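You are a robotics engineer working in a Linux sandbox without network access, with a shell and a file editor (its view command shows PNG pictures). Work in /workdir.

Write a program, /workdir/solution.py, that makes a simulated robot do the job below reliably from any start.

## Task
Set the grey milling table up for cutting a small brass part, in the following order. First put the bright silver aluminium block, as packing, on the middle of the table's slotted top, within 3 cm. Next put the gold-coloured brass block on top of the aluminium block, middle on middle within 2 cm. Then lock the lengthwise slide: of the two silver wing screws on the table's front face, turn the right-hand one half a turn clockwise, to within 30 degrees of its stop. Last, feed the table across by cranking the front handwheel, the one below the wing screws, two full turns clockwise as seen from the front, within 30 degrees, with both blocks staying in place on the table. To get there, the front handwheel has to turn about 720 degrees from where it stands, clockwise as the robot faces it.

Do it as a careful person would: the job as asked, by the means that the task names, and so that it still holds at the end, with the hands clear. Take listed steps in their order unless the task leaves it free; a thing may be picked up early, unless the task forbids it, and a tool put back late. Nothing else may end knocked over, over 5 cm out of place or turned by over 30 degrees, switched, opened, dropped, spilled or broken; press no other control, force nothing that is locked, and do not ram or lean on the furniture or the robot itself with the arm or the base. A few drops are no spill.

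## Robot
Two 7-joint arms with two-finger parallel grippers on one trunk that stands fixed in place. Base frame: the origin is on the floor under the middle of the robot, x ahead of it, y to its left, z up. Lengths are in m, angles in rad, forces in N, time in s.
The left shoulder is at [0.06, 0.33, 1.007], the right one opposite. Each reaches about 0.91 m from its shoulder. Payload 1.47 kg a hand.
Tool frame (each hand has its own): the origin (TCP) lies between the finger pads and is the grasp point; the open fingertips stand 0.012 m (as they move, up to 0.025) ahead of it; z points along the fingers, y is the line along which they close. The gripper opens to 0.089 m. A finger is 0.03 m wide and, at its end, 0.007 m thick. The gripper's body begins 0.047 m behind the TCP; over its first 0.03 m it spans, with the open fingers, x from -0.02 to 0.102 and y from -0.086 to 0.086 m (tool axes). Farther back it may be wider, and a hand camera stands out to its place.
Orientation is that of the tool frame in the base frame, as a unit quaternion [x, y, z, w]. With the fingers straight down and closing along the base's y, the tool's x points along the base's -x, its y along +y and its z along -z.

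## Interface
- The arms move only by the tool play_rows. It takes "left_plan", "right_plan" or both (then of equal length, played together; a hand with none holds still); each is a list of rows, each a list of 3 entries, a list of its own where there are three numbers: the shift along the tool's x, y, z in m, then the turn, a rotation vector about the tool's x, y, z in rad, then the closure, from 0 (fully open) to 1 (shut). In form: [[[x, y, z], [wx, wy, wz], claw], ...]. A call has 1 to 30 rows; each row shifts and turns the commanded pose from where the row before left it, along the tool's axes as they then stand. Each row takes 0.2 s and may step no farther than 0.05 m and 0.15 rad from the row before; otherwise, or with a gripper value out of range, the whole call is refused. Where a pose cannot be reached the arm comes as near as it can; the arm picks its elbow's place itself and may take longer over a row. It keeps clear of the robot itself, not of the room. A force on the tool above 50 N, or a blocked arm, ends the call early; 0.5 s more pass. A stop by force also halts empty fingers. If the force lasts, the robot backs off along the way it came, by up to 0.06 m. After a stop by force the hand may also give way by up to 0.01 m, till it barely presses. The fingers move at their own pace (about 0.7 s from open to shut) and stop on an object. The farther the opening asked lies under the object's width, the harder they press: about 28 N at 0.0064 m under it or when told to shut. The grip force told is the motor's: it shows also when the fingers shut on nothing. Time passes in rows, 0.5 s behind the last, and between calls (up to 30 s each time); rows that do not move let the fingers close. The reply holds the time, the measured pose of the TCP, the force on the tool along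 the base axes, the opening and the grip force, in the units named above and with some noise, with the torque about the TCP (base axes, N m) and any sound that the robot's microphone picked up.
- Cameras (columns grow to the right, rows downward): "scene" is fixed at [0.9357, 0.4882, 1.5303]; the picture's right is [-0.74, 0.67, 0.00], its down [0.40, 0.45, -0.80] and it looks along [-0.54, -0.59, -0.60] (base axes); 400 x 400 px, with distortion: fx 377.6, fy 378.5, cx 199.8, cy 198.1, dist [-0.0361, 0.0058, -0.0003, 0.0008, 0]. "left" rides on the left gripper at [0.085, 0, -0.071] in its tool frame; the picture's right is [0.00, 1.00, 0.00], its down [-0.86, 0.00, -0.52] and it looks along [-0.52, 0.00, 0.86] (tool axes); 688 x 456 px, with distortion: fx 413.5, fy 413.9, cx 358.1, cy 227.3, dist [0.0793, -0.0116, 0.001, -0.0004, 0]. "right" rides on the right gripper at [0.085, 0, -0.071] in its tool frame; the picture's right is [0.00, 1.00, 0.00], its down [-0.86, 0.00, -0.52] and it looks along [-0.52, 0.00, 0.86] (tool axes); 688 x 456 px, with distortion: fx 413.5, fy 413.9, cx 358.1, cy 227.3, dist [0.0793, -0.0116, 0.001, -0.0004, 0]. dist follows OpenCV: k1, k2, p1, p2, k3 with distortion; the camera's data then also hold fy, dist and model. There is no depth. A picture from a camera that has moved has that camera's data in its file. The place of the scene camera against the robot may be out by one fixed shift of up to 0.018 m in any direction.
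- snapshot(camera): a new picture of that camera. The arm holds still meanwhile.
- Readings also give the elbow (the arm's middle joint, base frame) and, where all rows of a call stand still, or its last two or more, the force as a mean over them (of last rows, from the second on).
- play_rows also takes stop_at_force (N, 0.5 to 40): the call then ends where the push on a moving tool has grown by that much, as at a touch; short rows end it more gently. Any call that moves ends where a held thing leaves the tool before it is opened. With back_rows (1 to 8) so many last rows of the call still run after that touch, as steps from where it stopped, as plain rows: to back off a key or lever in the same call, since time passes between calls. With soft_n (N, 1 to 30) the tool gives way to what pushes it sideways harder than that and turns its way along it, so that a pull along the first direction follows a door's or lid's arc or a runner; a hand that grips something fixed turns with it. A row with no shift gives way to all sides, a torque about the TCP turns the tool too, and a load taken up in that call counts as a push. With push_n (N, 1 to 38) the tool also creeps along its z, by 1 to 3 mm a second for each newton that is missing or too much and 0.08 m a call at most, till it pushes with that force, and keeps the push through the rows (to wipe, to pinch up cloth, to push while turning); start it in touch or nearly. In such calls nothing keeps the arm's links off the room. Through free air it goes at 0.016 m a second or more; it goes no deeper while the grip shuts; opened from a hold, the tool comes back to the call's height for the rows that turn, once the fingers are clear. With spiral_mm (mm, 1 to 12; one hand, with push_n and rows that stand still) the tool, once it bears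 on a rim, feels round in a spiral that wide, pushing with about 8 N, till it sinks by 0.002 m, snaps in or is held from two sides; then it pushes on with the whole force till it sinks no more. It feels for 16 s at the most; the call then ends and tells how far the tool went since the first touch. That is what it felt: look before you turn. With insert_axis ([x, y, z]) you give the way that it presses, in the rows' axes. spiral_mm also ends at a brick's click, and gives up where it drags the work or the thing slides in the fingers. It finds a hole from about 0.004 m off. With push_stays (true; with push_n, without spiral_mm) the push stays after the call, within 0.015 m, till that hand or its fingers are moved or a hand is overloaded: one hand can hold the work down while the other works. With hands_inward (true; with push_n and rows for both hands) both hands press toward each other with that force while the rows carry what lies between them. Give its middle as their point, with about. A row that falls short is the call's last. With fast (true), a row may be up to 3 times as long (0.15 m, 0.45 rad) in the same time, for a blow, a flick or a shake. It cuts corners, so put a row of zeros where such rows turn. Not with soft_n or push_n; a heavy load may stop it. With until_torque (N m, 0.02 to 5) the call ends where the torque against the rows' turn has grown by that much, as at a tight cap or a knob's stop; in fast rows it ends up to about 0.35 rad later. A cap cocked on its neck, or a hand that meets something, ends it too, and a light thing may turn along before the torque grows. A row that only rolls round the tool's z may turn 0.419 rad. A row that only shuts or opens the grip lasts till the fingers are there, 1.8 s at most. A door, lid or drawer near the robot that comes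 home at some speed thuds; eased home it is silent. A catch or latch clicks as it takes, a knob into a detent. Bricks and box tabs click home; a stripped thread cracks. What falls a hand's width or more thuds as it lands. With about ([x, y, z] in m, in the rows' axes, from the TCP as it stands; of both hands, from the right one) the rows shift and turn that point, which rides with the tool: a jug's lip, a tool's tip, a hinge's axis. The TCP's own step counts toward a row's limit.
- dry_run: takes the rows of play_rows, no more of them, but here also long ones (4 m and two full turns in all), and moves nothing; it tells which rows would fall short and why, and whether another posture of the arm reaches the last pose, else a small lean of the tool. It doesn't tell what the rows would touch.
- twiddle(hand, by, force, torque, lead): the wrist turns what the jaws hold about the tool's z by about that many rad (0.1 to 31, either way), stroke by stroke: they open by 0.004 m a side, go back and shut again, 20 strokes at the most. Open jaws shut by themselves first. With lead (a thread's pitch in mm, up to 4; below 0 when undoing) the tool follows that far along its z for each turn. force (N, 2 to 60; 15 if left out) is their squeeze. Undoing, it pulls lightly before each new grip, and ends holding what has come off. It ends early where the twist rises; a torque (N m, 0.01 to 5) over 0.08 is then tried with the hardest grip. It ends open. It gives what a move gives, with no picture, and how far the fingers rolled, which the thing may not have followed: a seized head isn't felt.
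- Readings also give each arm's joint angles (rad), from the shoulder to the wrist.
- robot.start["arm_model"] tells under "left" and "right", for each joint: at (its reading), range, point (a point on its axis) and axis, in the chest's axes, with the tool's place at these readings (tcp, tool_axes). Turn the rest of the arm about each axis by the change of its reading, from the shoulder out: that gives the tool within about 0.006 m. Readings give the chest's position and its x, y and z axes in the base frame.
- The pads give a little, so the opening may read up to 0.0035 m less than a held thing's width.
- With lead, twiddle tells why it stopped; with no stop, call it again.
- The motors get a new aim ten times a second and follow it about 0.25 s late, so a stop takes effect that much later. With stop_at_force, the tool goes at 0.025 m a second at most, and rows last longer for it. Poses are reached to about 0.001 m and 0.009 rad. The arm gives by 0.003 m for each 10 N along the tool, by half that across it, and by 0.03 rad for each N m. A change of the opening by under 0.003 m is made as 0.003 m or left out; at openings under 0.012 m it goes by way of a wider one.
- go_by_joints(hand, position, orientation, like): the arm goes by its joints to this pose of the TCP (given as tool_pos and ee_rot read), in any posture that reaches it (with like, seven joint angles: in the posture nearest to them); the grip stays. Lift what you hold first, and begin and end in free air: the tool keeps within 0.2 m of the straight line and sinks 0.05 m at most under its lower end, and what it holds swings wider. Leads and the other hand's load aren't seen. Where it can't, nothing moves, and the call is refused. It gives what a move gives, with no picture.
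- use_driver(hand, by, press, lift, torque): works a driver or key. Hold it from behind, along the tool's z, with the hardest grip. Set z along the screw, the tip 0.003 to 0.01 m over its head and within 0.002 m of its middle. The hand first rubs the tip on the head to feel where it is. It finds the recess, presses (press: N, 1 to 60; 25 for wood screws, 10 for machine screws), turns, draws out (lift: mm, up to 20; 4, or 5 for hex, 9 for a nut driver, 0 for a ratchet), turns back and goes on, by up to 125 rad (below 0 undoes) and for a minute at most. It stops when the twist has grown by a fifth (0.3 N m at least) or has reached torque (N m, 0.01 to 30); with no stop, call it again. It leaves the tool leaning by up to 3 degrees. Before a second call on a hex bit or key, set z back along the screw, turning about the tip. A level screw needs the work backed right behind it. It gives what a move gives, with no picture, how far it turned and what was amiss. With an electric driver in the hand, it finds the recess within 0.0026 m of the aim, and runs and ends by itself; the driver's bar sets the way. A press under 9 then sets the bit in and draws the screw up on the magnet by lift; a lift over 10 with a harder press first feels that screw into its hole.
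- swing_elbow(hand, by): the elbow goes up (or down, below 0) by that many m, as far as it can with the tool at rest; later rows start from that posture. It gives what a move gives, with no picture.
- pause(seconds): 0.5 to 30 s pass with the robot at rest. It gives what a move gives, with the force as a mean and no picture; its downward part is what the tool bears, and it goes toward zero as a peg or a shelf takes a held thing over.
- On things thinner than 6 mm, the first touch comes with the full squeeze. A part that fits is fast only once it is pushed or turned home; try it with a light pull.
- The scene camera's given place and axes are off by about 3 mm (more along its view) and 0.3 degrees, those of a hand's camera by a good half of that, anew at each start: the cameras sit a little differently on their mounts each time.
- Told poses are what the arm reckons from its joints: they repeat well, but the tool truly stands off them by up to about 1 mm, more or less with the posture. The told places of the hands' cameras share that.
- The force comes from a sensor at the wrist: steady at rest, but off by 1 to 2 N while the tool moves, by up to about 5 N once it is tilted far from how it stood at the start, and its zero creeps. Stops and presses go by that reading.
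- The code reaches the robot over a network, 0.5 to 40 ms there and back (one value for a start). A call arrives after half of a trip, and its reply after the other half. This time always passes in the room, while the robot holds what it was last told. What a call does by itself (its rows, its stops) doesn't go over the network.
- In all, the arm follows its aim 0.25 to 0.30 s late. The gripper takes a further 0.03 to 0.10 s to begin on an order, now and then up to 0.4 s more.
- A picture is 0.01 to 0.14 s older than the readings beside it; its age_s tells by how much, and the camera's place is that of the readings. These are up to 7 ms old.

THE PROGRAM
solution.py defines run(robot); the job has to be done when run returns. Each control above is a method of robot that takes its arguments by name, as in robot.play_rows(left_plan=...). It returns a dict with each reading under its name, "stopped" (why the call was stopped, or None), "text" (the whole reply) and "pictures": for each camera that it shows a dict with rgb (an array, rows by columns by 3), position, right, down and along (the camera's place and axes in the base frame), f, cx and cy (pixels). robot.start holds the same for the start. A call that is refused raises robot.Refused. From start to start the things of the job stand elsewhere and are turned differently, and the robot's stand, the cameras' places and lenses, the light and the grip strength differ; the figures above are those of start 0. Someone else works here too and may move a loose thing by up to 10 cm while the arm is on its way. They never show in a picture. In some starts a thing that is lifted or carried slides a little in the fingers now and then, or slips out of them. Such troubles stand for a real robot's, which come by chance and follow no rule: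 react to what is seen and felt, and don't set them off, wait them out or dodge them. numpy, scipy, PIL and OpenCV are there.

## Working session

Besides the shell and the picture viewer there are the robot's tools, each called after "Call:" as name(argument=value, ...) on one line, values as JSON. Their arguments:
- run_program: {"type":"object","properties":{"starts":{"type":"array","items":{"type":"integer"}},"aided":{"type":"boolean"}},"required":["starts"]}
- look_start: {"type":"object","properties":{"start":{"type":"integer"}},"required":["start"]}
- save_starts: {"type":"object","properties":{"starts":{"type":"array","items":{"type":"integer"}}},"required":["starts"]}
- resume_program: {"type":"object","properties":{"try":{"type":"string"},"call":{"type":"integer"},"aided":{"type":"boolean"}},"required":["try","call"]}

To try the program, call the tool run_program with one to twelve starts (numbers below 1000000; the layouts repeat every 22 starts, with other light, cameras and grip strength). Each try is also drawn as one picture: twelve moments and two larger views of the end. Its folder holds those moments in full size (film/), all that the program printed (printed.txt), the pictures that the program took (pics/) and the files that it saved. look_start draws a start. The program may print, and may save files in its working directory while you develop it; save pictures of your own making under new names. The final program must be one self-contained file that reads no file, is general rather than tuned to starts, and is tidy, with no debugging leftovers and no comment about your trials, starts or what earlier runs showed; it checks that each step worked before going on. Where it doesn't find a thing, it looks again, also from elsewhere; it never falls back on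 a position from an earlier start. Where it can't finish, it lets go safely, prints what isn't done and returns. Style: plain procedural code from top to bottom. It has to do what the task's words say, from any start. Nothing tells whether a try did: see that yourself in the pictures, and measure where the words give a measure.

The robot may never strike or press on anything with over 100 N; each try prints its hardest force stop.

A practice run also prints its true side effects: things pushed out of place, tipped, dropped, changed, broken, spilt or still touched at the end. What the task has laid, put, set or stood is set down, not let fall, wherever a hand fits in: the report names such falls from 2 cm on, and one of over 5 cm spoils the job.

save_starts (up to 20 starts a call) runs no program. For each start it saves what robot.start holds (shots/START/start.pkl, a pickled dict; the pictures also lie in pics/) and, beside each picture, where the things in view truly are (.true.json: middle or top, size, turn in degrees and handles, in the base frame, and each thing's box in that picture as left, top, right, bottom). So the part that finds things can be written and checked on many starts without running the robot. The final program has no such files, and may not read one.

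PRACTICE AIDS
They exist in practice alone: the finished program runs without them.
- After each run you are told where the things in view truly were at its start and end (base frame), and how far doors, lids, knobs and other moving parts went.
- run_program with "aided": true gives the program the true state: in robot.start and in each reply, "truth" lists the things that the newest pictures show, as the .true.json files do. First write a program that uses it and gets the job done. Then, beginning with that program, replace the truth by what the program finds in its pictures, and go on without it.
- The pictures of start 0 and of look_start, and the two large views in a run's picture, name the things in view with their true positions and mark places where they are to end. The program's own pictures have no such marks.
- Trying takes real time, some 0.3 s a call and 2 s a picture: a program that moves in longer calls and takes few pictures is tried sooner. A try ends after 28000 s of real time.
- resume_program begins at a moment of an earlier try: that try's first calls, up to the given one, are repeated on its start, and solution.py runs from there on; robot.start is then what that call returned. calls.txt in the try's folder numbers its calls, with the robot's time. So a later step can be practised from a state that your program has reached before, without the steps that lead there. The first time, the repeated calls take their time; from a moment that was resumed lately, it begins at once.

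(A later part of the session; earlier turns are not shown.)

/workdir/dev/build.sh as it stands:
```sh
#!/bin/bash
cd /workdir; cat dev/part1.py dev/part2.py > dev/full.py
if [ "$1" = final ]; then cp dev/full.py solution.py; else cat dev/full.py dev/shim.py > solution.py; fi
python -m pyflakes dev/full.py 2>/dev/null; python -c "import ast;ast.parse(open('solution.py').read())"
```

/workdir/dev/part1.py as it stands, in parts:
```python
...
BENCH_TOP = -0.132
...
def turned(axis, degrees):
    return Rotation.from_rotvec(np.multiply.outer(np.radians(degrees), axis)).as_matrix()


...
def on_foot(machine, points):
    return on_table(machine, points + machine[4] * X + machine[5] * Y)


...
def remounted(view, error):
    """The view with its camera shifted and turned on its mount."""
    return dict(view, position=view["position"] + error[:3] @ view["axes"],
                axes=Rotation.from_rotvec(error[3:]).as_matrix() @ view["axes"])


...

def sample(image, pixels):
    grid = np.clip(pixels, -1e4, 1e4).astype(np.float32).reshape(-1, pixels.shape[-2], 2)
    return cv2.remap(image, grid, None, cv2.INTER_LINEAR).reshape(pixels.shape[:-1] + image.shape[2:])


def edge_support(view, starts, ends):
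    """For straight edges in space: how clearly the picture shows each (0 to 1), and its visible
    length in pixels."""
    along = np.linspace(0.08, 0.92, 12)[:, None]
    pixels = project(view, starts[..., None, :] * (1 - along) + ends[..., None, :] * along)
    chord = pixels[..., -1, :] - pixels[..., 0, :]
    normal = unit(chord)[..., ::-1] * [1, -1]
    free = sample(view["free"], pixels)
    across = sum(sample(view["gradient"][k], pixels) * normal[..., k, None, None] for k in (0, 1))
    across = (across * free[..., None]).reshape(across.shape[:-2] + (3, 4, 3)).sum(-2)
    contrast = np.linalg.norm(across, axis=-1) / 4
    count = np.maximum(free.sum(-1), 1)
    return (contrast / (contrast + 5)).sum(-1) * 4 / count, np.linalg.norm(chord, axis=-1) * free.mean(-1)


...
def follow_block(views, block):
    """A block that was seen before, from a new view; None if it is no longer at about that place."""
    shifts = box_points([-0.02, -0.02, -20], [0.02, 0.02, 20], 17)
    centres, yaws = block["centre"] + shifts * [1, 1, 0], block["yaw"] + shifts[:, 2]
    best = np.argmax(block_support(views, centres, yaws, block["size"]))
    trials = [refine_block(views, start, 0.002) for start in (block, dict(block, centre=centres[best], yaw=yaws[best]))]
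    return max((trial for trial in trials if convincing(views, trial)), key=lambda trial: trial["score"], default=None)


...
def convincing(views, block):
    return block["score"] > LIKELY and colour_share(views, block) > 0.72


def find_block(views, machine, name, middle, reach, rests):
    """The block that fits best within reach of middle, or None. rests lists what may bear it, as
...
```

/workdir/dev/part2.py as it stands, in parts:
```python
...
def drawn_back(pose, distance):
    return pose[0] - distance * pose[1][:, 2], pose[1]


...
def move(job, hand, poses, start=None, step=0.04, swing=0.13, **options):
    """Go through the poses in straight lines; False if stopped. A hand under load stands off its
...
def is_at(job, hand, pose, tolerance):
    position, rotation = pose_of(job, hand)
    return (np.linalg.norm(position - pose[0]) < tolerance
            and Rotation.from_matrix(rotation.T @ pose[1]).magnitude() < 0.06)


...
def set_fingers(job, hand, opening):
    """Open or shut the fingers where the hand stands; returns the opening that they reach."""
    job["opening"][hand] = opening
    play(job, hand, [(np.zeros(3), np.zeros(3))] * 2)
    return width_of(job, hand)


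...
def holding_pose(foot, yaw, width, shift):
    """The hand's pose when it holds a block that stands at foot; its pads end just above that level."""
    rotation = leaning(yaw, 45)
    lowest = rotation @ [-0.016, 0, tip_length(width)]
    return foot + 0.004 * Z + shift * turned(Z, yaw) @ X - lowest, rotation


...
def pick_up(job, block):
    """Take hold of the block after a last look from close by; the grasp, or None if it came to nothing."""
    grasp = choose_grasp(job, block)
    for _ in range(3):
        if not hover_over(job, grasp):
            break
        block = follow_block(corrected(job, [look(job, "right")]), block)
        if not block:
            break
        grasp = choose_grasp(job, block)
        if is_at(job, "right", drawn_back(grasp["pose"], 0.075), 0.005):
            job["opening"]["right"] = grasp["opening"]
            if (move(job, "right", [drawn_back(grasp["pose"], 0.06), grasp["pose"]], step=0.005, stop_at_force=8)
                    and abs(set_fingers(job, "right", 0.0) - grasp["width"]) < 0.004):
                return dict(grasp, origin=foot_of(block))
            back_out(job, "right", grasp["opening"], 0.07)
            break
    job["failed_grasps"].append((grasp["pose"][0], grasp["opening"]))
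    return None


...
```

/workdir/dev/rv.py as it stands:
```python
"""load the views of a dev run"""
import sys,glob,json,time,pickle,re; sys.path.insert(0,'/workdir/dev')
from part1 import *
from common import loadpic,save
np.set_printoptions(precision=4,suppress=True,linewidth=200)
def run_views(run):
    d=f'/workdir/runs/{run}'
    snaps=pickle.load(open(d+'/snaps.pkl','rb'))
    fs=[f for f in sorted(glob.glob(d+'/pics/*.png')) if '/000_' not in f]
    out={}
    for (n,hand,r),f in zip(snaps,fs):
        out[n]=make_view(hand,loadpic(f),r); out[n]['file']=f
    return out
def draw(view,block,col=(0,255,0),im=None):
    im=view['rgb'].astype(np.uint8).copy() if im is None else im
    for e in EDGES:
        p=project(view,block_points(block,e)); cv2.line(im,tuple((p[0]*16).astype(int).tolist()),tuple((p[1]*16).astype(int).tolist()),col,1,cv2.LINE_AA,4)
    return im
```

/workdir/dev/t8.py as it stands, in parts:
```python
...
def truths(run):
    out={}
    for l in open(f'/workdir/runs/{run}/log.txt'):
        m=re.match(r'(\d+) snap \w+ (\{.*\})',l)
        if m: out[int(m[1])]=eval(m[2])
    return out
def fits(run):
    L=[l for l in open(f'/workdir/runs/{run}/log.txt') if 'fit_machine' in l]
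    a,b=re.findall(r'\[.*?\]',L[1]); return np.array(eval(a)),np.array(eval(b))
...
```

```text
truly, parts that move: right wing screw turns from 0 (shut) to 180 (open) degrees: 0 at the start, 0 to 0 on the way, 0 at the end; front handwheel turns from 0 (shut) to 360 (open) degrees: -0.1 at the start, -0.1 to -0.1 on the way, -0.1 at the end; front handwheel grip turns from 0 (shut) to 360 (open) degrees: 0 at the start, 0 to 0 on the way, 0 at the end; short bolt's clamp plate slides from 0 (shut) to 66 (open) mm: 11 at the start, 11 to 11 on the way, 11 at the end; long bolt's clamp plate slides from 0 (shut) to 76 (open) mm: 31.5 at the start, 31.5 to 31.5 on the way, 31.5 at the end; caliper slider slides from 0 (shut) to 150 (open) mm: 0 at the start, 0 to 0 on the way, 0 at the end; left wing screw turns from 0 (shut) to 180 (open) degrees: 0 at the start, 0 to 0 on the way, 0 at the end; end handwheel turns from 0 (shut) to 360 (open) degrees: 0 at the start, 0 to 0 on the way, 0 at the end
Traceback (most recent call last):
  File "solution.py", line 1065, in run
    def run(robot): _run(_Proxy(robot))
                    ~~~~^^^^^^^^^^^^^^^
  File "solution.py", line 1007, in run
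    stack_blocks(job, "bench")
    ~~~~~~~~~~~~^^^^^^^^^^^^^^
  File "solution.py", line 844, in stack_blocks
    transfer(job, aluminium, machine[:3])
    ~~~~~~~~^^^^^^^^^^^^^^^^^^^^^^^^^^^^^
  File "solution.py", line 804, in transfer
    grasp = pick_up(job, block)
  File "solution.py", line 1037, in g
    t=_time.process_time(); r=f(*a,**k); _log('  >',n,[x for x in a if isinstance(x,str)] or '',_short(r),f'({_time.process_time()-t:.1f}s)'); return r
                              ~^^^^^^^^
  File "solution.py", line 764, in pick_up
    block = follow_block(corrected(job, [look(job, "right")]), block)
  File "solution.py", line 1037, in g
    t=_time.process_time(); r=f(*a,**k); _log('  >',n,[x for x in a if isinstance(x,str)] or '',_short(r),f'({_time.process_time()-t:.1f}s)'); return r
                              ~^^^^^^^^
  File "solution.py", line 434, in follow_block
    best = np.argmax(block_support(views, centres, yaws, block["size"]))
                     ~~~~~~~~~~~~~^^^^^^^^^^^^^^^^^^^^^^^^^^^^^^^^^^^^^
  File "solution.py", line 342, in block_support
    support, length = edge_support(view, ends[:, :, 0], ends[:, :, 1])
                      ~~~~~~~~~~~~^^^^^^^^^^^^^^^^^^^^^^^^^^^^^^^^^^^^
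  File "solution.py", line 171, in edge_support
    free = sample(view["free"], pixels)
  File "solution.py", line 161, in sample
    return cv2.remap(image, grid, None, cv2.INTER_LINEAR).reshape(pixels.shape[:-1] + image.shape[2:])
           ~~~~~~~~~^^^^^^^^^^^^^^^^^^^^^^^^^^^^^^^^^^^^^
cv2.error: OpenCV(4.12.0) /io/opencv/modules/imgproc/src/imgwarp.cpp:1713: error: (-215:Assertion failed) dst.cols < SHRT_MAX && dst.rows < SHRT_MAX && src.cols < SHRT_MAX && src.rows < SHRT_MAX in function 'remap'

start 6: the program crashed; ended at 39 s after 17 calls; force stops 0; side effects: none; picture: runs/015_start6/film.png
truly, at the start (base frame, m): aluminium block middle [0.529, -0.206, 0.895], turned -162.0 degrees; slotted table top top [0.715, -0.003, 1.012], turned -90.0 degrees; brass block middle [0.51, -0.11, 0.892], turned -90.0 degrees; right wing screw middle [0.613, -0.041, 0.981], turned to 0.0 degrees (shut 0.0, open 180.0); front handwheel middle [0.547, 0.011, 0.946], turned to -0.1 degrees (shut 0.0, open 360.0); front handwheel grip middle [0.504, 0.042, 0.934], turned to 0.0 degrees (shut 0.0, open 360.0); steel bush middle [0.51, -0.31, 0.895], turned -90.0 degrees; left wing screw middle [0.614, 0.05, 0.981], turned to 0.0 degrees (shut 0.0, open 180.0); long board middle [0.637, -0.046, 0.897], turned -90.0 degrees; end handwheel middle [0.714, -0.278, 0.989], turned to 0.0 degrees (shut 0.0, open 360.0); slotted table middle [0.715, -0.011, 0.995], slid to -0.0 (shut -0.095, open 0.115); saddle middle [0.714, 0.005, 0.966], slid to -0.0 (shut -0.025, open 0.075)
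truly, at the end (base frame, m): aluminium block middle [0.529, -0.206, 0.895], turned -162.0 degrees; slotted table top top [0.715, -0.003, 1.012], turned -90.0 degrees; brass block middle [0.51, -0.11, 0.892], turned -90.0 degrees; right wing screw middle [0.613, -0.041, 0.981], turned to 0.0 degrees (shut 0.0, open 180.0); front handwheel middle [0.547, 0.011, 0.946], turned to -0.1 degrees (shut 0.0, open 360.0); steel bush middle [0.51, -0.31, 0.895], turned -90.0 degrees; end handwheel middle [0.714, -0.278, 0.989], turned to 0.0 degrees (shut 0.0, open 360.0); long board middle [0.637, -0.046, 0.897], turned -90.0 degrees; wide bench drawer middle [0.641, -0.218, 0.768], slid to 0.0 (shut 0.0, open 0.3); front handwheel grip middle [0.504, 0.042, 0.934], turned to 0.0 degrees (shut 0.0, open 360.0); end handwheel grip middle [0.732, -0.321, 0.962], turned to -0.0 degrees (shut 0.0, open 360.0); left wing screw middle [0.614, 0.05, 0.981], turned to 0.0 degrees (shut 0.0, open 180.0); small engine muffler middle [0.515, -0.532, 0.903], turned -118.0 degrees; slotted table middle [0.715, -0.011, 0.995], slid to -0.0 (shut -0.095, open 0.115); cross slide table middle [0.693, 0.005, 0.94], turned -90.0 degrees; saddle middle [0.714, 0.005, 0.966], slid to -0.0 (shut -0.025, open 0.075)
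truly, parts that move: right wing screw turns from 0 (shut) to 180 (open) degrees: 0 at the start, 0 to 0 on the way, 0 at the end; front handwheel turns from 0 (shut) to 360 (open) degrees: -0.1 at the start, -0.1 to -0.1 on the way, -0.1 at the end; front handwheel grip turns from 0 (shut) to 360 (open) degrees: 0 at the start, 0 to 0 on the way, 0 at the end; left wing screw turns from 0 (shut) to 180 (open) degrees: 0 at the start, 0 to 0 on the way, 0 at the end; end handwheel turns from 0 (shut) to 360 (open) degrees: 0 at the start, 0 to 0 on the way, 0 at the end; slotted table slides from -95 (shut) to 115 (open) mm: -0 at the start, -0 to -0 on the way, -0 at the end; saddle slides from -25 (shut) to 75 (open) mm: -0 at the start, -0 to -0 on the way, -0 at the end; short bolt's clamp plate slides from 0 (shut) to 66 (open) mm: 11 at the start, 11 to 11 on the way, 11 at the end
Traceback (most recent call last):
  File "solution.py", line 1065, in run
    def run(robot): _run(_Proxy(robot))
                    ~~~~^^^^^^^^^^^^^^^
  File "solution.py", line 1007, in run
    stack_blocks(job, "bench")
    ~~~~~~~~~~~~^^^^^^^^^^^^^^
  File "solution.py", line 844, in stack_blocks
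    transfer(job, aluminium, machine[:3])
    ~~~~~~~~^^^^^^^^^^^^^^^^^^^^^^^^^^^^^
  File "solution.py", line 804, in transfer
    grasp = pick_up(job, block)
  File "solution.py", line 1037, in g
    t=_time.process_time(); r=f(*a,**k); _log('  >',n,[x for x in a if isinstance(x,str)] or '',_short(r),f'({_time.process_time()-t:.1f}s)'); return r
                              ~^^^^^^^^
  File "solution.py", line 764, in pick_up
    block = follow_block(corrected(job, [look(job, "right")]), block)
  File "solution.py", line 1037, in g
    t=_time.process_time(); r=f(*a,**k); _log('  >',n,[x for x in a if isinstance(x,str)] or '',_short(r),f'({_time.process_time()-t:.1f}s)'); return r
                              ~^^^^^^^^
  File "solution.py", line 434, in follow_block
    best = np.argmax(block_support(views, centres, yaws, block["size"]))
                     ~~~~~~~~~~~~~^^^^^^^^^^^^^^^^^^^^^^^^^^^^^^^^^^^^^
  File "solution.py", line 342, in block_support
    support, length = edge_support(view, ends[:, :, 0], ends[:, :, 1])
                      ~~~~~~~~~~~~^^^^^^^^^^^^^^^^^^^^^^^^^^^^^^^^^^^^
  File "solution.py", line 171, in edge_support
    free = sample(view["free"], pixels)
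  File "solution.py", line 161, in sample
    return cv2.remap(image, grid, None, cv2.INTER_LINEAR).reshape(pixels.shape[:-1] + image.shape[2:])
           ~~~~~~~~~^^^^^^^^^^^^^^^^^^^^^^^^^^^^^^^^^^^^^
cv2.error: OpenCV(4.12.0) /io/opencv/modules/imgproc/src/imgwarp.cpp:1713: error: (-215:Assertion failed) dst.cols < SHRT_MAX && dst.rows < SHRT_MAX && src.cols < SHRT_MAX && src.rows < SHRT_MAX in function 'remap'

start 8: the program crashed; ended at 37 s after 17 calls; force stops 0; side effects: none; picture: runs/015_start8/film.png
truly, at the start (base frame, m): aluminium block middle [0.496, -0.211, 0.895], turned -5.0 degrees; slotted table top top [0.715, -0.003, 1.012], turned -90.0 degrees; brass block middle [0.51, -0.11, 0.892], turned -90.0 degrees; right wing screw middle [0.613, -0.041, 0.981], turned to 0.0 degrees (shut 0.0, open 180.0); front handwheel middle [0.547, 0.011, 0.946], turned to -0.1 degrees (shut 0.0, open 360.0); front handwheel grip middle [0.504, 0.042, 0.934], turned to 0.0 degrees (shut 0.0, open 360.0); steel bush middle [0.51, -0.31, 0.895], turned -90.0 degrees; left wing screw middle [0.614, 0.05, 0.981], turned to 0.0 degrees (shut 0.0, open 180.0); end handwheel middle [0.714, -0.278, 0.989], turned to 0.0 degrees (shut 0.0, open 360.0)
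truly, at the end (base frame, m): aluminium block middle [0.496, -0.211, 0.895], turned -5.0 degrees; slotted table top top [0.715, -0.003, 1.012], turned -90.0 degrees; brass block middle [0.51, -0.11, 0.892], turned -90.0 degrees; right wing screw middle [0.613, -0.041, 0.981], turned to 0.0 degrees (shut 0.0, open 180.0); front handwheel middle [0.547, 0.011, 0.946], turned to -0.1 degrees (shut 0.0, open 360.0); steel bush middle [0.51, -0.31, 0.895], turned -90.0 degrees; front handwheel grip middle [0.504, 0.042, 0.934], turned to 0.0 degrees (shut 0.0, open 360.0); long board middle [0.637, -0.046, 0.897], turned -90.0 degrees; wide bench drawer middle [0.641, -0.218, 0.768], slid to 0.0 (shut 0.0, open 0.3); end handwheel middle [0.714, -0.278, 0.989], turned to 0.0 degrees (shut 0.0, open 360.0); left wing screw middle [0.614, 0.05, 0.981], turned to 0.0 degrees (shut 0.0, open 180.0); end handwheel grip middle [0.732, -0.321, 0.962], turned to -0.0 degrees (shut 0.0, open 360.0); cross slide table middle [0.693, 0.005, 0.94], turned -90.0 degrees; slotted table middle [0.715, -0.011, 0.995], slid to -0.0 (shut -0.095, open 0.115); small engine muffler middle [0.515, -0.532, 0.903], turned -118.0 degrees; saddle middle [0.714, 0.005, 0.966], slid to -0.0 (shut -0.025, open 0.075)
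truly, parts that move: right wing screw turns from 0 (shut) to 180 (open) degrees: 0 at the start, 0 to 0 on the way, 0 at the end; front handwheel turns from 0 (shut) to 360 (open) degrees: -0.1 at the start, -0.1 to -0.1 on the way, -0.1 at the end; front handwheel grip turns from 0 (shut) to 360 (open) degrees: 0 at the start, 0 to 0 on the way, 0 at the end; left wing screw turns from 0 (shut) to 180 (open) degrees: 0 at the start, 0 to 0 on the way, 0 at the end; end handwheel turns from 0 (shut) to 360 (open) degrees: 0 at the start, 0 to 0 on the way, 0 at the end; short bolt's clamp plate slides from 0 (shut) to 66 (open) mm: 11 at the start, 11 to 11 on the way, 11 at the end; caliper slider slides from 0 (shut) to 150 (open) mm: 0 at the start, 0 to 0 on the way, 0 at the end; slotted table slides from -95 (shut) to 115 (open) mm: -0 at the start, -0 to -0 on the way, -0 at the end
Traceback (most recent call last):
  File "solution.py", line 1065, in run
    def run(robot): _run(_Proxy(robot))
                    ~~~~^^^^^^^^^^^^^^^
  File "solution.py", line 1007, in run
    stack_blocks(job, "bench")
    ~~~~~~~~~~~~^^^^^^^^^^^^^^
  File "solution.py", line 844, in stack_blocks
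    transfer(job, aluminium, machine[:3])
    ~~~~~~~~^^^^^^^^^^^^^^^^^^^^^^^^^^^^^
  File "solution.py", line 804, in transfer
    grasp = pick_up(job, block)
  File "solution.py", line 1037, in g
    t=_time.process_time(); r=f(*a,**k); _log('  >',n,[x for x in a if isinstance(x,str)] or '',_short(r),f'({_time.process_time()-t:.1f}s)'); return r
                              ~^^^^^^^^
  File "solution.py", line 764, in pick_up
    block = follow_block(corrected(job, [look(job, "right")]), block)
  File "solution.py", line 1037, in g
    t=_time.process_time(); r=f(*a,**k); _log('  >',n,[x for x in a if isinstance(x,str)] or '',_short(r),f'({_time.process_time()-t:.1f}s)'); return r
                              ~^^^^^^^^
  File "solution.py", line 434, in follow_block
    best = np.argmax(block_support(views, centres, yaws, block["size"]))
                     ~~~~~~~~~~~~~^^^^^^^^^^^^^^^^^^^^^^^^^^^^^^^^^^^^^
  File "solution.py", line 342, in block_support
    support, length = edge_support(view, ends[:, :, 0], ends[:, :, 1])
                      ~~~~~~~~~~~~^^^^^^^^^^^^^^^^^^^^^^^^^^^^^^^^^^^^
  File "solution.py", line 171, in edge_support
    free = sample(view["free"], pixels)
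  File "solution.py", line 161, in sample
    return cv2.remap(image, grid, None, cv2.INTER_LINEAR).reshape(pixels.shape[:-1] + image.shape[2:])
           ~~~~~~~~~^^^^^^^^^^^^^^^^^^^^^^^^^^^^^^^^^^^^^
cv2.error: OpenCV(4.12.0) /io/opencv/modules/imgproc/src/imgwarp.cpp:1713: error: (-215:Assertion failed) dst.cols < SHRT_MAX && dst.rows < SHRT_MAX && src.cols < SHRT_MAX && src.rows < SHRT_MAX in function 'remap'

start 10: the program crashed; ended at 38 s after 17 calls; force stops 0; side effects: none; picture: runs/015_start10/film.png
truly, at the start (base frame, m): aluminium block middle [0.529, -0.217, 0.895], turned 72.0 degrees; slotted table top top [0.715, -0.003, 1.012], turned -90.0 degrees; brass block middle [0.51, -0.11, 0.892], turned -90.0 degrees; right wing screw middle [0.613, -0.041, 0.981], turned to 0.0 degrees (shut 0.0, open 180.0); front handwheel middle [0.547, 0.011, 0.946], turned to -0.1 degrees (shut 0.0, open 360.0); front handwheel grip middle [0.504, 0.042, 0.934], turned to 0.0 degrees (shut 0.0, open 360.0); left wing screw middle [0.614, 0.05, 0.981], turned to 0.0 degrees (shut 0.0, open 180.0); slotted table middle [0.715, -0.011, 0.995], slid to -0.0 (shut -0.095, open 0.115); nylon offcut middle [0.531, 0.342, 0.881], turned -65.0 degrees; steel bush middle [0.51, -0.31, 0.895], turned -90.0 degrees; saddle middle [0.714, 0.005, 0.966], slid to -0.0 (shut -0.025, open 0.075); flange nut middle [0.62, 0.298, 0.895], turned -70.0 degrees; long board middle [0.637, -0.046, 0.897], turned -90.0 degrees; long bolt's clamp plate middle [0.63, 0.301, 0.898], slid to 0.0315 (shut 0.0, open 0.076); cross slide table middle [0.693, 0.005, 0.94], turned -90.0 degrees; long clamp bolt middle [0.627, 0.3, 0.896], turned -70.0 degrees
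truly, at the end (base frame, m): aluminium block middle [0.529, -0.217, 0.895], turned 72.0 degrees; slotted table top top [0.715, -0.003, 1.012], turned -90.0 degrees; brass block middle [0.51, -0.11, 0.892], turned -90.0 degrees; right wing screw middle [0.613, -0.041, 0.981], turned to 0.0 degrees (shut 0.0, open 180.0); front handwheel middle [0.547, 0.011, 0.946], turned to -0.1 degrees (shut 0.0, open 360.0); steel bush middle [0.51, -0.31, 0.895], turned -90.0 degrees; long board middle [0.637, -0.046, 0.897], turned -90.0 degrees; front handwheel grip middle [0.504, 0.042, 0.934], turned to 0.0 degrees (shut 0.0, open 360.0); end handwheel middle [0.714, -0.278, 0.989], turned to 0.0 degrees (shut 0.0, open 360.0); wide bench drawer middle [0.641, -0.218, 0.768], slid to 0.0 (shut 0.0, open 0.3); left wing screw middle [0.614, 0.05, 0.981], turned to 0.0 degrees (shut 0.0, open 180.0); cross slide table middle [0.693, 0.005, 0.94], turned -90.0 degrees; slotted table middle [0.715, -0.011, 0.995], slid to -0.0 (shut -0.095, open 0.115); saddle middle [0.714, 0.005, 0.966], slid to -0.0 (shut -0.025, open 0.075); small engine muffler middle [0.515, -0.532, 0.903], turned -118.0 degrees; mitred board middle [0.726, 0.032, 0.897], turned -90.0 degrees
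truly, parts that move: right wing screw turns from 0 (shut) to 180 (open) degrees: 0 at the start, 0 to 0 on the way, 0 at the end; front handwheel turns from 0 (shut) to 360 (open) degrees: -0.1 at the start, -0.1 to -0.1 on the way, -0.1 at the end; front handwheel grip turns from 0 (shut) to 360 (open) degrees: 0 at the start, 0 to 0 on the way, 0 at the end; left wing screw turns from 0 (shut) to 180 (open) degrees: 0 at the start, 0 to 0 on the way, 0 at the end; slotted table slides from -95 (shut) to 115 (open) mm: -0 at the start, -0 to -0 on the way, -0 at the end; saddle slides from -25 (shut) to 75 (open) mm: -0 at the start, -0 to -0 on the way, -0 at the end; long bolt's clamp plate slides from 0 (shut) to 76 (open) mm: 31.5 at the start, 31.5 to 31.5 on the way, 31.5 at the end; short bolt's clamp plate slides from 0 (shut) to 66 (open) mm: 11 at the start, 11 to 11 on the way, 11 at the end
Traceback (most recent call last):
  File "solution.py", line 1065, in run
    def run(robot): _run(_Proxy(robot))
                    ~~~~^^^^^^^^^^^^^^^
  File "solution.py", line 1007, in run
    stack_blocks(job, "bench")
    ~~~~~~~~~~~~^^^^^^^^^^^^^^
  File "solution.py", line 844, in stack_blocks
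    transfer(job, aluminium, machine[:3])
    ~~~~~~~~^^^^^^^^^^^^^^^^^^^^^^^^^^^^^
  File "solution.py", line 804, in transfer
    grasp = pick_up(job, block)
  File "solution.py", line 1037, in g
    t=_time.process_time(); r=f(*a,**k); _log('  >',n,[x for x in a if isinstance(x,str)] or '',_short(r),f'({_time.process_time()-t:.1f}s)'); return r
                              ~^^^^^^^^
  File "solution.py", line 764, in pick_up
    block = follow_block(corrected(job, [look(job, "right")]), block)
  File "solution.py", line 1037, in g
    t=_time.process_time(); r=f(*a,**k); _log('  >',n,[x for x in a if isinstance(x,str)] or '',_short(r),f'({_time.process_time()-t:.1f}s)'); return r
                              ~^^^^^^^^
  File "solution.py", line 434, in follow_block
    best = np.argmax(block_support(views, centres, yaws, block["size"]))
                     ~~~~~~~~~~~~~^^^^^^^^^^^^^^^^^^^^^^^^^^^^^^^^^^^^^
  File "solution.py", line 342, in block_support
    support, length = edge_support(view, ends[:, :, 0], ends[:, :, 1])
                      ~~~~~~~~~~~~^^^^^^^^^^^^^^^^^^^^^^^^^^^^^^^^^^^^
  File "solution.py", line 171, in edge_support
    free = sample(view["free"], pixels)
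  File "solution.py", line 161, in sample
    return cv2.remap(image, grid, None, cv2.INTER_LINEAR).reshape(pixels.shape[:-1] + image.shape[2:])
           ~~~~~~~~~^^^^^^^^^^^^^^^^^^^^^^^^^^^^^^^^^^^^^
cv2.error: OpenCV(4.12.0) /io/opencv/modules/imgproc/src/imgwarp.cpp:1713: error: (-215:Assertion failed) dst.cols < SHRT_MAX && dst.rows < SHRT_MAX && src.cols < SHRT_MAX && src.rows < SHRT_MAX in function 'remap'

start 11: the program crashed; ended at 36 s after 17 calls; force stops 0; side effects: none; picture: runs/015_start11/film.png
truly, at the start (base frame, m): aluminium block middle [0.524, -0.115, 0.895], turned -55.0 degrees; slotted table top top [0.715, 0.097, 1.012], turned -90.0 degrees; brass block middle [0.537, -0.028, 0.892], turned -90.0 degrees; right wing screw middle [0.614, 0.059, 0.981], turned to 0.0 degrees (shut 0.0, open 180.0); front handwheel middle [0.547, 0.111, 0.946], turned to -0.1 degrees (shut 0.0, open 360.0); front handwheel grip middle [0.504, 0.142, 0.934], turned to 0.0 degrees (shut 0.0, open 360.0); left wing screw middle [0.614, 0.15, 0.981], turned to 0.0 degrees (shut 0.0, open 180.0); steel bush middle [0.51, -0.21, 0.895], turned -90.0 degrees; end handwheel middle [0.715, -0.178, 0.989], turned to 0.0 degrees (shut 0.0, open 360.0); slotted table middle [0.715, 0.089, 0.995], slid to -0.0 (shut -0.095, open 0.115); saddle middle [0.714, 0.106, 0.966], slid to -0.0 (shut -0.025, open 0.075)
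truly, at the end (base frame, m): aluminium block middle [0.524, -0.115, 0.895], turned -55.0 degrees; slotted table top top [0.715, 0.097, 1.012], turned -90.0 degrees; brass block middle [0.537, -0.028, 0.892], turned -90.0 degrees; right wing screw middle [0.614, 0.059, 0.981], turned to 0.0 degrees (shut 0.0, open 180.0); front handwheel middle [0.547, 0.111, 0.946], turned to -0.1 degrees (shut 0.0, open 360.0); steel bush middle [0.51, -0.21, 0.895], turned -90.0 degrees; end handwheel middle [0.715, -0.178, 0.989], turned to 0.0 degrees (shut 0.0, open 360.0); wide bench drawer middle [0.641, -0.118, 0.768], slid to 0.0 (shut 0.0, open 0.3); end handwheel grip middle [0.733, -0.221, 0.962], turned to -0.0 degrees (shut 0.0, open 360.0); long board middle [0.638, 0.054, 0.897], turned -90.0 degrees; small engine muffler middle [0.515, -0.432, 0.903], turned -118.0 degrees; front handwheel grip middle [0.504, 0.142, 0.934], turned to 0.0 degrees (shut 0.0, open 360.0); left wing screw middle [0.614, 0.15, 0.981], turned to 0.0 degrees (shut 0.0, open 180.0); slotted table middle [0.715, 0.089, 0.995], slid to -0.0 (shut -0.095, open 0.115); cross slide table middle [0.693, 0.105, 0.94], turned -90.0 degrees; saddle middle [0.714, 0.106, 0.966], slid to -0.0 (shut -0.025, open 0.075)
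truly, parts that move: right wing screw turns from 0 (shut) to 180 (open) degrees: 0 at the start, 0 to 0 on the way, 0 at the end; front handwheel turns from 0 (shut) to 360 (open) degrees: -0.1 at the start, -0.1 to -0.1 on the way, -0.1 at the end; front handwheel grip turns from 0 (shut) to 360 (open) degrees: 0 at the start, 0 to 0 on the way, 0 at the end; left wing screw turns from 0 (shut) to 180 (open) degrees: 0 at the start, 0 to 0 on the way, 0 at the end; end handwheel turns from 0 (shut) to 360 (open) degrees: 0 at the start, 0 to 0 on the way, 0 at the end; slotted table slides from -95 (shut) to 115 (open) mm: -0 at the start, -0 to -0 on the way, -0 at the end; saddle slides from -25 (shut) to 75 (open) mm: -0 at the start, -0 to -0 on the way, -0 at the end; short bolt's clamp plate slides from 0 (shut) to 66 (open) mm: 11 at the start, 11 to 11 on the way, 11 at the end
Traceback (most recent call last):
  File "solution.py", line 1065, in run
    def run(robot): _run(_Proxy(robot))
                    ~~~~^^^^^^^^^^^^^^^
  File "solution.py", line 1007, in run
    stack_blocks(job, "bench")
    ~~~~~~~~~~~~^^^^^^^^^^^^^^
  File "solution.py", line 844, in stack_blocks
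    transfer(job, aluminium, machine[:3])
    ~~~~~~~~^^^^^^^^^^^^^^^^^^^^^^^^^^^^^
  File "solution.py", line 804, in transfer
    grasp = pick_up(job, block)
  File "solution.py", line 1037, in g
    t=_time.process_time(); r=f(*a,**k); _log('  >',n,[x for x in a if isinstance(x,str)] or '',_short(r),f'({_time.process_time()-t:.1f}s)'); return r
                              ~^^^^^^^^
  File "solution.py", line 764, in pick_up
    block = follow_block(corrected(job, [look(job, "right")]), block)
  File "solution.py", line 1037, in g
    t=_time.process_time(); r=f(*a,**k); _log('  >',n,[x for x in a if isinstance(x,str)] or '',_short(r),f'({_time.process_time()-t:.1f}s)'); return r
                              ~^^^^^^^^
  File "solution.py", line 434, in follow_block
    best = np.argmax(block_support(views, centres, yaws, block["size"]))
                     ~~~~~~~~~~~~~^^^^^^^^^^^^^^^^^^^^^^^^^^^^^^^^^^^^^
  File "solution.py", line 342, in block_support
    support, length = edge_support(view, ends[:, :, 0], ends[:, :, 1])
                      ~~~~~~~~~~~~^^^^^^^^^^^^^^^^^^^^^^^^^^^^^^^^^^^^
  File "solution.py", line 171, in edge_support
    free = sample(view["free"], pixels)
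  File "solution.py", line 161, in sample
    return cv2.remap(image, grid, None, cv2.INTER_LINEAR).reshape(pixels.shape[:-1] + image.shape[2:])
           ~~~~~~~~~^^^^^^^^^^^^^^^^^^^^^^^^^^^^^^^^^^^^^
cv2.error: OpenCV(4.12.0) /io/opencv/modules/imgproc/src/imgwarp.cpp:1713: error: (-215:Assertion failed) dst.cols < SHRT_MAX && dst.rows < SHRT_MAX && src.cols < SHRT_MAX && src.rows < SHRT_MAX in function 'remap'

start 12: the program crashed; ended at 37 s after 17 calls; force stops 0; side effects: none; picture: runs/015_start12/film.png
truly, at the start (base frame, m): aluminium block middle [0.592, -0.17, 0.895], turned -114.0 degrees; slotted table top top [0.765, 0.047, 1.012], turned -90.0 degrees; brass block middle [0.579, -0.046, 0.892], turned -90.0 degrees; right wing screw middle [0.664, 0.009, 0.981], turned to 0.0 degrees (shut 0.0, open 180.0); front handwheel middle [0.597, 0.061, 0.946], turned to -0.1 degrees (shut 0.0, open 360.0); front handwheel grip middle [0.554, 0.092, 0.934], turned to 0.0 degrees (shut 0.0, open 360.0); left wing screw middle [0.664, 0.1, 0.981], turned to 0.0 degrees (shut 0.0, open 180.0); steel bush middle [0.56, -0.26, 0.895], turned -90.0 degrees
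truly, at the end (base frame, m): aluminium block middle [0.592, -0.17, 0.895], turned -114.0 degrees; slotted table top top [0.765, 0.047, 1.012], turned -90.0 degrees; brass block middle [0.579, -0.046, 0.892], turned -90.0 degrees; right wing screw middle [0.664, 0.009, 0.981], turned to 0.0 degrees (shut 0.0, open 180.0); front handwheel middle [0.597, 0.061, 0.946], turned to -0.1 degrees (shut 0.0, open 360.0); steel bush middle [0.56, -0.26, 0.895], turned -90.0 degrees; long board middle [0.688, 0.004, 0.897], turned -90.0 degrees; end handwheel middle [0.764, -0.228, 0.989], turned to 0.0 degrees (shut 0.0, open 360.0); front handwheel grip middle [0.554, 0.092, 0.934], turned to 0.0 degrees (shut 0.0, open 360.0); wide bench drawer middle [0.691, -0.168, 0.768], slid to 0.0 (shut 0.0, open 0.3); end handwheel grip middle [0.782, -0.271, 0.962], turned to -0.0 degrees (shut 0.0, open 360.0); left wing screw middle [0.664, 0.1, 0.981], turned to 0.0 degrees (shut 0.0, open 180.0); slotted table middle [0.765, 0.039, 0.995], slid to -0.0 (shut -0.095, open 0.115); cross slide table middle [0.743, 0.055, 0.94], turned -90.0 degrees; saddle middle [0.764, 0.055, 0.966], slid to -0.0 (shut -0.025, open 0.075); small engine muffler middle [0.565, -0.482, 0.903], turned -118.0 degrees
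truly, parts that move: right wing screw turns from 0 (shut) to 180 (open) degrees: 0 at the start, 0 to 0 on the way, 0 at the end; front handwheel turns from 0 (shut) to 360 (open) degrees: -0.1 at the start, -0.1 to -0.1 on the way, -0.1 at the end; front handwheel grip turns from 0 (shut) to 360 (open) degrees: 0 at the start, 0 to 0 on the way, 0 at the end; left wing screw turns from 0 (shut) to 180 (open) degrees: 0 at the start, 0 to 0 on the way, 0 at the end; short bolt's clamp plate slides from 0 (shut) to 66 (open) mm: 11 at the start, 11 to 11 on the way, 11 at the end; end handwheel turns from 0 (shut) to 360 (open) degrees: 0 at the start, 0 to 0 on the way, 0 at the end; slotted table slides from -95 (shut) to 115 (open) mm: -0 at the start, -0 to -0 on the way, -0 at the end; saddle slides from -25 (shut) to 75 (open) mm: -0 at the start, -0 to -0 on the way, -0 at the end
Traceback (most recent call last):
  File "solution.py", line 1065, in run
    def run(robot): _run(_Proxy(robot))
                    ~~~~^^^^^^^^^^^^^^^
  File "solution.py", line 1007, in run
    stack_blocks(job, "bench")
    ~~~~~~~~~~~~^^^^^^^^^^^^^^
  File "solution.py", line 844, in stack_blocks
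    transfer(job, aluminium, machine[:3])
    ~~~~~~~~^^^^^^^^^^^^^^^^^^^^^^^^^^^^^
  File "solution.py", line 804, in transfer
    grasp = pick_up(job, block)
  File "solution.py", line 1037, in g
    t=_time.process_time(); r=f(*a,**k); _log('  >',n,[x for x in a if isinstance(x,str)] or '',_short(r),f'({_time.process_time()-t:.1f}s)'); return r
                              ~^^^^^^^^
  File "solution.py", line 764, in pick_up
    block = follow_block(corrected(job, [look(job, "right")]), block)
  File "solution.py", line 1037, in g
    t=_time.process_time(); r=f(*a,**k); _log('  >',n,[x for x in a if isinstance(x,str)] or '',_short(r),f'({_time.process_time()-t:.1f}s)'); return r
                              ~^^^^^^^^
  File "solution.py", line 434, in follow_block
    best = np.argmax(block_support(views, centres, yaws, block["size"]))
                     ~~~~~~~~~~~~~^^^^^^^^^^^^^^^^^^^^^^^^^^^^^^^^^^^^^
  File "solution.py", line 342, in block_support
    support, length = edge_support(view, ends[:, :, 0], ends[:, :, 1])
                      ~~~~~~~~~~~~^^^^^^^^^^^^^^^^^^^^^^^^^^^^^^^^^^^^
  File "solution.py", line 171, in edge_support
    free = sample(view["free"], pixels)
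  File "solution.py", line 161, in sample
    return cv2.remap(image, grid, None, cv2.INTER_LINEAR).reshape(pixels.shape[:-1] + image.shape[2:])
           ~~~~~~~~~^^^^^^^^^^^^^^^^^^^^^^^^^^^^^^^^^^^^^
cv2.error: OpenCV(4.12.0) /io/opencv/modules/imgproc/src/imgwarp.cpp:1713: error: (-215:Assertion failed) dst.cols < SHRT_MAX && dst.rows < SHRT_MAX && src.cols < SHRT_MAX && src.rows < SHRT_MAX in function 'remap'
```

```bash
cd /workdir; python dev/sum.py 015
```

```text
015_start10 q6min 0.5 Fb.72 Fa.76
015_start11 q6min 0.5 Fb.70 Fa.81
015_start12 q6min 0.6 Fb.73 Fa.77
015_start17 q6min 0.6 Fb.75 Fa.88
015_start3 q6min 0.5 Fb.74 Fa.79
015_start5 q6min 0.6 Fb.75 Fa.82
015_start6 q6min 0.5 Fb.72 Fa.79
015_start8 q6min 0.5 Fb.71 Fa.77
```

```bash
cd /workdir; python - <<'E'
s=open('dev/part1.py').read()
a=s.index('def sample'); b=s.index('def edge_support')
s=s[:a]+'''def sample(image, pixels):
    count = pixels.size // 2
    grid = np.zeros((count // 1024 + 1, 1024, 2), np.float32)
    grid.reshape(-1, 2)[:count] = np.clip(pixels, -1e4, 1e4).reshape(-1, 2)
    values = cv2.remap(image, grid, None, cv2.INTER_LINEAR).reshape((-1,) + image.shape[2:])
    return values[:count].reshape(pixels.shape[:-1] + image.shape[2:])


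'''+s[b:]
open('dev/part1.py','w').write(s)
E
dev/build.sh; cd dev; cat > t10.py <<'E'
from t8 import *
for s in (5,17,3,6,8,10,11,12):
    run=f'015_start{s}'; V=run_views(run); T=truths(run); M,e=fits(run)
    C={k:remounted(v,e) for k,v in V.items()}
    bl=find_block([C[10],C[12]],M,'aluminium',on_foot(M,[-.19,-.19,0]),0.21,[(BENCH_TOP,0)])
    o=[]
    for d in (0,0.012,0.03,0.06):
        t=time.time(); b=follow_block([C[17]],dict(bl,centre=bl['centre']+d*turned(Z,bl['yaw'])@X)); o.append(None if not b else (np.round((b['centre']-T[17]['alumin'])*1e3).tolist(),round(float(b['score']),2)))
    print(s,o,round(time.time()-t,1))
E
python t10.py; grep joints ../runs/015_start{17,6,12}/log.txt | cut -d: -f2
```

```text
5 [([-1.0, 1.0, -3.0], 0.84), ([-1.0, 0.0, -3.0], 0.84), ([15.0, 0.0, -3.0], 0.55), None] 0.2
17 [([-2.0, -2.0, 0.0], 0.86), ([-2.0, -2.0, 0.0], 0.86), ([5.0, 2.0, 0.0], 0.56), None] 0.2
3 [([1.0, -0.0, -2.0], 0.85), ([1.0, -0.0, -2.0], 0.85), ([16.0, -0.0, -2.0], 0.58), None] 0.2
6 [([-1.0, -0.0, -1.0], 0.8), ([-1.0, -0.0, -1.0], 0.8), None, None] 0.2
8 [([1.0, -0.0, -4.0], 0.75), ([1.0, -0.0, -4.0], 0.75), None, None] 0.2
10 [([-1.0, -0.0, -0.0], 0.84), ([-1.0, -0.0, -0.0], 0.84), ([-19.0, 5.0, -0.0], 0.58), None] 0.2
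11 [([-0.0, -0.0, -1.0], 0.85), ([-0.0, -0.0, -1.0], 0.85), ([-1.0, -0.0, -1.0], 0.85), None] 0.2
12 [([-1.0, -1.0, 2.0], 0.83), ([2.0, -2.0, 2.0], 0.69), None, None] 0.2
14 t33.0 r joints p [0.4984, -0.1294, 1.1724] want [0.4985, -0.1289, 1.1723] q [-1.6, 0.9, 2.3, 2.2, -1.0, 0.9, 0.6] 
15 t34.5 r joints p [0.4982, -0.1287, 0.9657] want [0.4985, -0.1289, 0.9657] q [-1.5, 0.9, 1.9, 2.5, -1.6, 0.6, 1.0] 
14 t36.6 r joints p [0.4739, -0.2235, 1.1716] want [0.4744, -0.2234, 1.1712] q [-1.8, 1.0, 2.5, 2.3, -1.0, 1.0, 0.6] 
15 t38.1 r joints p [0.4744, -0.2236, 0.9629] want [0.4744, -0.2234, 0.9627] q [-1.9, 0.9, 2.0, 2.7, -1.6, 0.6, 1.0] 
14 t34.5 r joints p [0.5388, -0.1474, 1.1734] want [0.5386, -0.1476, 1.1735] q [-1.3, 0.4, 2.2, 1.9, -1.1, 1.4, 1.5] 
15 t35.8 r joints p [0.5385, -0.1473, 0.9667] want [0.5386, -0.1476, 0.967] q [-1.2, 0.3, 1.8, 2.3, -1.3, 1.0, 1.9] 
```

```bash
cd /workdir; python - <<'E'
s=open('dev/part1.py').read()
s=s.replace('''    return max((trial for trial in trials if convincing(views, trial)), key=lambda trial: trial["score"], default=None)
''','''    seen = max(trials, key=lambda trial: trial["score"])
    return seen if convincing(views, seen) and seen["score"] > 0.85 * block["score"] else None
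''')
open('dev/part1.py','w').write(s)
s=open('dev/part2.py').read()
s=s.replace("return foot + 0.004 * Z + shift","return foot + 0.006 * Z + shift")
s=s.replace('''            if (move(job, "right", [drawn_back(grasp["pose"], 0.06), grasp["pose"]], step=0.005, stop_at_force=8)
                    and abs(set_fingers(job, "right", 0.0) - grasp["width"]) < 0.004):
''','''            move(job, "right", [drawn_back(grasp["pose"], 0.06), grasp["pose"]], step=0.005, stop_at_force=8)
            if is_at(job, "right", grasp["pose"], 0.007) and abs(set_fingers(job, "right", 0.0) - grasp["width"]) < 0.004:
''')
open('dev/part2.py','w').write(s)
E
dev/build.sh; for f in runs/015*/log.txt; do grep fit_machine $f | sed -n 2p | cut -c16-; done; echo left; for f in runs/01[34]*/log.txt; do grep -B1 -m1 wing_angle $f | head -1 | cut -c16-; done
```

```text
  [0.7135, -0.0043, 1.0119, -0.1515, 0.0001, 0.0003] [0.0008, 0.0009, -0.0026, -0.0015, 0.0015, -0.0023] 0.8988 (0.3s)
  [0.7138, 0.0971, 1.0107, 0.0309, 0.0001, 0.0001] [0.0014, -0.0001, 0.0045, 0.0031, 0.0011, 0.0002] 0.9255 (0.4s)
  [0.7649, 0.0448, 1.0135, -0.3085, 0.0003, 0.0001] [0.0003, 0.0034, -0.0062, -0.0011, 0.0003, -0.0011] 0.9127 (1.0s)
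  [0.7627, 0.0947, 1.0123, -0.0933, -0.0, 0.0003] [0.0019, 0.0014, -0.0002, -0.0025, 0.0004, -0.0044] 0.9133 (0.5s)
  [0.7152, 0.0467, 1.0098, 0.0886, 0.0001, 0.0003] [-0.0005, 0.0001, 0.0054, 0.0026, 0.0008, 0.0003] 0.9138 (0.3s)
  [0.764, 0.0479, 1.0086, 0.107, 0.0001, 0.0001] [-0.0008, 0.0003, 0.0027, -0.0014, -0.0036, 0.0027] 0.9113 (0.5s)
  [0.7138, -0.003, 1.0112, -0.0514, 0.0002, 0.0002] [-0.0014, 0.0016, 0.0003, -0.0075, -0.0013, -0.0021] 0.919 (0.4s)
  [0.7159, -0.0026, 1.0084, 0.1681, -0.0, 0.0004] [0.0006, -0.0022, 0.0038, 0.0037, -0.005, -0.0004] 0.9226 (0.3s)
left
  [0.7153, 0.0471, 1.0123, 0.0509, 0.0, 0.0004] [0.0017, 0.0008, -0.0024, -0.0006, -0.0016, 0.002] 0.9024 (0.5s)
  [0.7142, 0.0981, 1.0133, -0.031, 0.0001, -0.0002] [0.0007, -0.0001, -0.0, 0.0048, -0.0004, -0.0015] 0.9162 (0.3s)
  [0.7143, -0.0022, 1.012, -0.0322, 0.0001, 0.0002] [0.0001, 0.0027, -0.0003, -0.0022, -0.0031, 0.0013] 0.9019 (0.3s)
  [0.7129, 0.0965, 1.0121, -0.1587, 0.0003, 0.0009] [-0.0008, 0.0014, 0.0024, 0.0012, -0.0018, -0.0012] 0.8539 (0.2s)
  [0.7161, 0.048, 1.0132, 0.0695, 0.0003, 0.0003] [-0.0009, 0.003, 0.0041, -0.0024, -0.001, -0.003] 0.8557 (0.3s)
```

Call:
run_program(starts=[17,12], aided=true)

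```text
start 17: the program ran to its end; ended at 194 s after 108 calls; force stops 0; side effects: none; picture: runs/016_start17/film.png
truly, at the start (base frame, m): aluminium block middle [0.551, -0.098, 0.895], turned -60.0 degrees; slotted table top top [0.765, 0.097, 1.012], turned -90.0 degrees; brass block middle [0.554, -0.021, 0.892], turned -90.0 degrees; right wing screw middle [0.664, 0.059, 0.981], turned to 0.0 degrees (shut 0.0, open 180.0); front handwheel middle [0.597, 0.111, 0.946], turned to -0.1 degrees (shut 0.0, open 360.0); steel bush middle [0.56, -0.21, 0.895], turned -90.0 degrees; front handwheel grip middle [0.554, 0.142, 0.934], turned to 0.0 degrees (shut 0.0, open 360.0)
truly, at the end (base frame, m): aluminium block middle [0.77, 0.095, 1.027], turned -59.0 degrees; slotted table top top [0.77, 0.097, 1.012], turned -90.0 degrees; brass block middle [0.769, 0.096, 1.055], turned -59.0 degrees; right wing screw middle [0.669, 0.059, 0.981], turned to 164.9 degrees (shut 0.0, open 180.0); front handwheel middle [0.597, 0.111, 0.946], turned to 716.8 degrees (shut 0.0, open 360.0); small engine muffler middle [0.565, -0.432, 0.903], turned -118.0 degrees; flange nut middle [0.589, 0.5, 0.89], turned 77.0 degrees; short clamp bolt middle [0.592, 0.516, 0.891], turned 77.0 degrees; short bolt's clamp plate middle [0.61, 0.532, 0.892], slid to 0.011 (shut 0.0, open 0.066); digital caliper middle [0.611, 0.453, 0.884], turned -156.0 degrees; front handwheel grip middle [0.554, 0.141, 0.932], turned to 716.2 degrees (shut 0.0, open 360.0); long clamp bolt middle [0.677, 0.4, 0.896], turned -70.0 degrees
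truly, parts that move: right wing screw turns from 0 (shut) to 180 (open) degrees: 0 at the start, 0 to 164.9 on the way, 164.9 at the end; front handwheel turns from 0 (shut) to 360 (open) degrees: -0.1 at the start, -0.5 to 716.8 on the way, 716.8 at the end; front handwheel grip turns from 0 (shut) to 360 (open) degrees: 0 at the start, -1.3 to 716.2 on the way, 716.2 at the end; short bolt's clamp plate slides from 0 (shut) to 66 (open) mm: 11 at the start, 11 to 11 on the way, 11 at the end; long bolt's clamp plate slides from 0 (shut) to 76 (open) mm: 31.5 at the start, 31.5 to 32.8 on the way, 32.8 at the end; left wing screw turns from 0 (shut) to 180 (open) degrees: 0 at the start, 0 to 0 on the way, 0 at the end; end handwheel turns from 0 (shut) to 360 (open) degrees: 0 at the start, 0 to 0.1 on the way, 0.1 at the end; slotted table slides from -95 (shut) to 115 (open) mm: -0 at the start, -0 to -0 on the way, -0 at the end
Blocks stacked: aluminium 2 mm off the table's middle, brass 2 mm off the aluminium's.
Right wing screw turned by 164 degrees.
Front wheel turned by 716 degrees.
Blocks stacked: aluminium 3 mm off the table's middle, brass 1 mm off the aluminium's.

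start 12: the program ran to its end; ended at 193 s after 105 calls; force stops 0; side effects: none; picture: runs/016_start12/film.png
truly, at the start (base frame, m): aluminium block middle [0.592, -0.17, 0.895], turned -114.0 degrees; slotted table top top [0.765, 0.047, 1.012], turned -90.0 degrees; brass block middle [0.579, -0.046, 0.892], turned -90.0 degrees; right wing screw middle [0.664, 0.009, 0.981], turned to 0.0 degrees (shut 0.0, open 180.0); front handwheel middle [0.597, 0.061, 0.946], turned to -0.1 degrees (shut 0.0, open 360.0); front handwheel grip middle [0.554, 0.092, 0.934], turned to 0.0 degrees (shut 0.0, open 360.0); left wing screw middle [0.664, 0.1, 0.981], turned to 0.0 degrees (shut 0.0, open 180.0); steel bush middle [0.56, -0.26, 0.895], turned -90.0 degrees
truly, at the end (base frame, m): aluminium block middle [0.774, 0.046, 1.027], turned -62.0 degrees; slotted table top top [0.771, 0.047, 1.012], turned -90.0 degrees; brass block middle [0.776, 0.047, 1.054], turned -152.0 degrees; right wing screw middle [0.67, 0.01, 0.981], turned to 164.6 degrees (shut 0.0, open 180.0); front handwheel middle [0.597, 0.062, 0.946], turned to 721.0 degrees (shut 0.0, open 360.0); small engine muffler middle [0.565, -0.482, 0.903], turned -118.0 degrees; steel bush middle [0.56, -0.26, 0.895], turned -90.0 degrees; digital caliper middle [0.611, 0.403, 0.884], turned -156.0 degrees
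truly, parts that move: right wing screw turns from 0 (shut) to 180 (open) degrees: 0 at the start, 0 to 164.6 on the way, 164.6 at the end; front handwheel turns from 0 (shut) to 360 (open) degrees: -0.1 at the start, -0.1 to 721 on the way, 721 at the end; front handwheel grip turns from 0 (shut) to 360 (open) degrees: 0 at the start, 0 to 721.6 on the way, 721.6 at the end; left wing screw turns from 0 (shut) to 180 (open) degrees: 0 at the start, 0 to 0 on the way, 0 at the end; short bolt's clamp plate slides from 0 (shut) to 66 (open) mm: 11 at the start, 11 to 11 on the way, 11 at the end; end handwheel turns from 0 (shut) to 360 (open) degrees: 0 at the start, 0 to 0.1 on the way, 0.1 at the end; slotted table slides from -95 (shut) to 115 (open) mm: -0 at the start, -0 to -0 on the way, -0 at the end; saddle slides from -25 (shut) to 75 (open) mm: -0 at the start, -0 to 6 on the way, 6 at the end
Blocks stacked: aluminium 3 mm off the table's middle, brass 2 mm off the aluminium's.
Right wing screw turned by 166 degrees.
Front wheel turned by 720 degrees.
Blocks stacked: aluminium 3 mm off the table's middle, brass 2 mm off the aluminium's.
```

```bash
cd /workdir; python dev/sum.py 016
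```

```text
016_start12 q6min 0.2 Fb.73 Fa.77 Ha.84 F- Fa.78 Fb.72 Hb.77 Ra.85 Fb.71 Pa.85 w170/0.85 w40/0.83 w156/0.80 c339/0.76 c339/0.76 Fb.71 Pa.86
016_start17 q6min 0.2 Fb.75 Fa.87 Ha.86 F- Fa.81 Fb.75 Hb.83 Ra.84 Fb.68 Pa.78 w172/0.84 w42/0.80 w156/0.78 c339/0.77 c335/0.77 Fb.70 Pa.80
```

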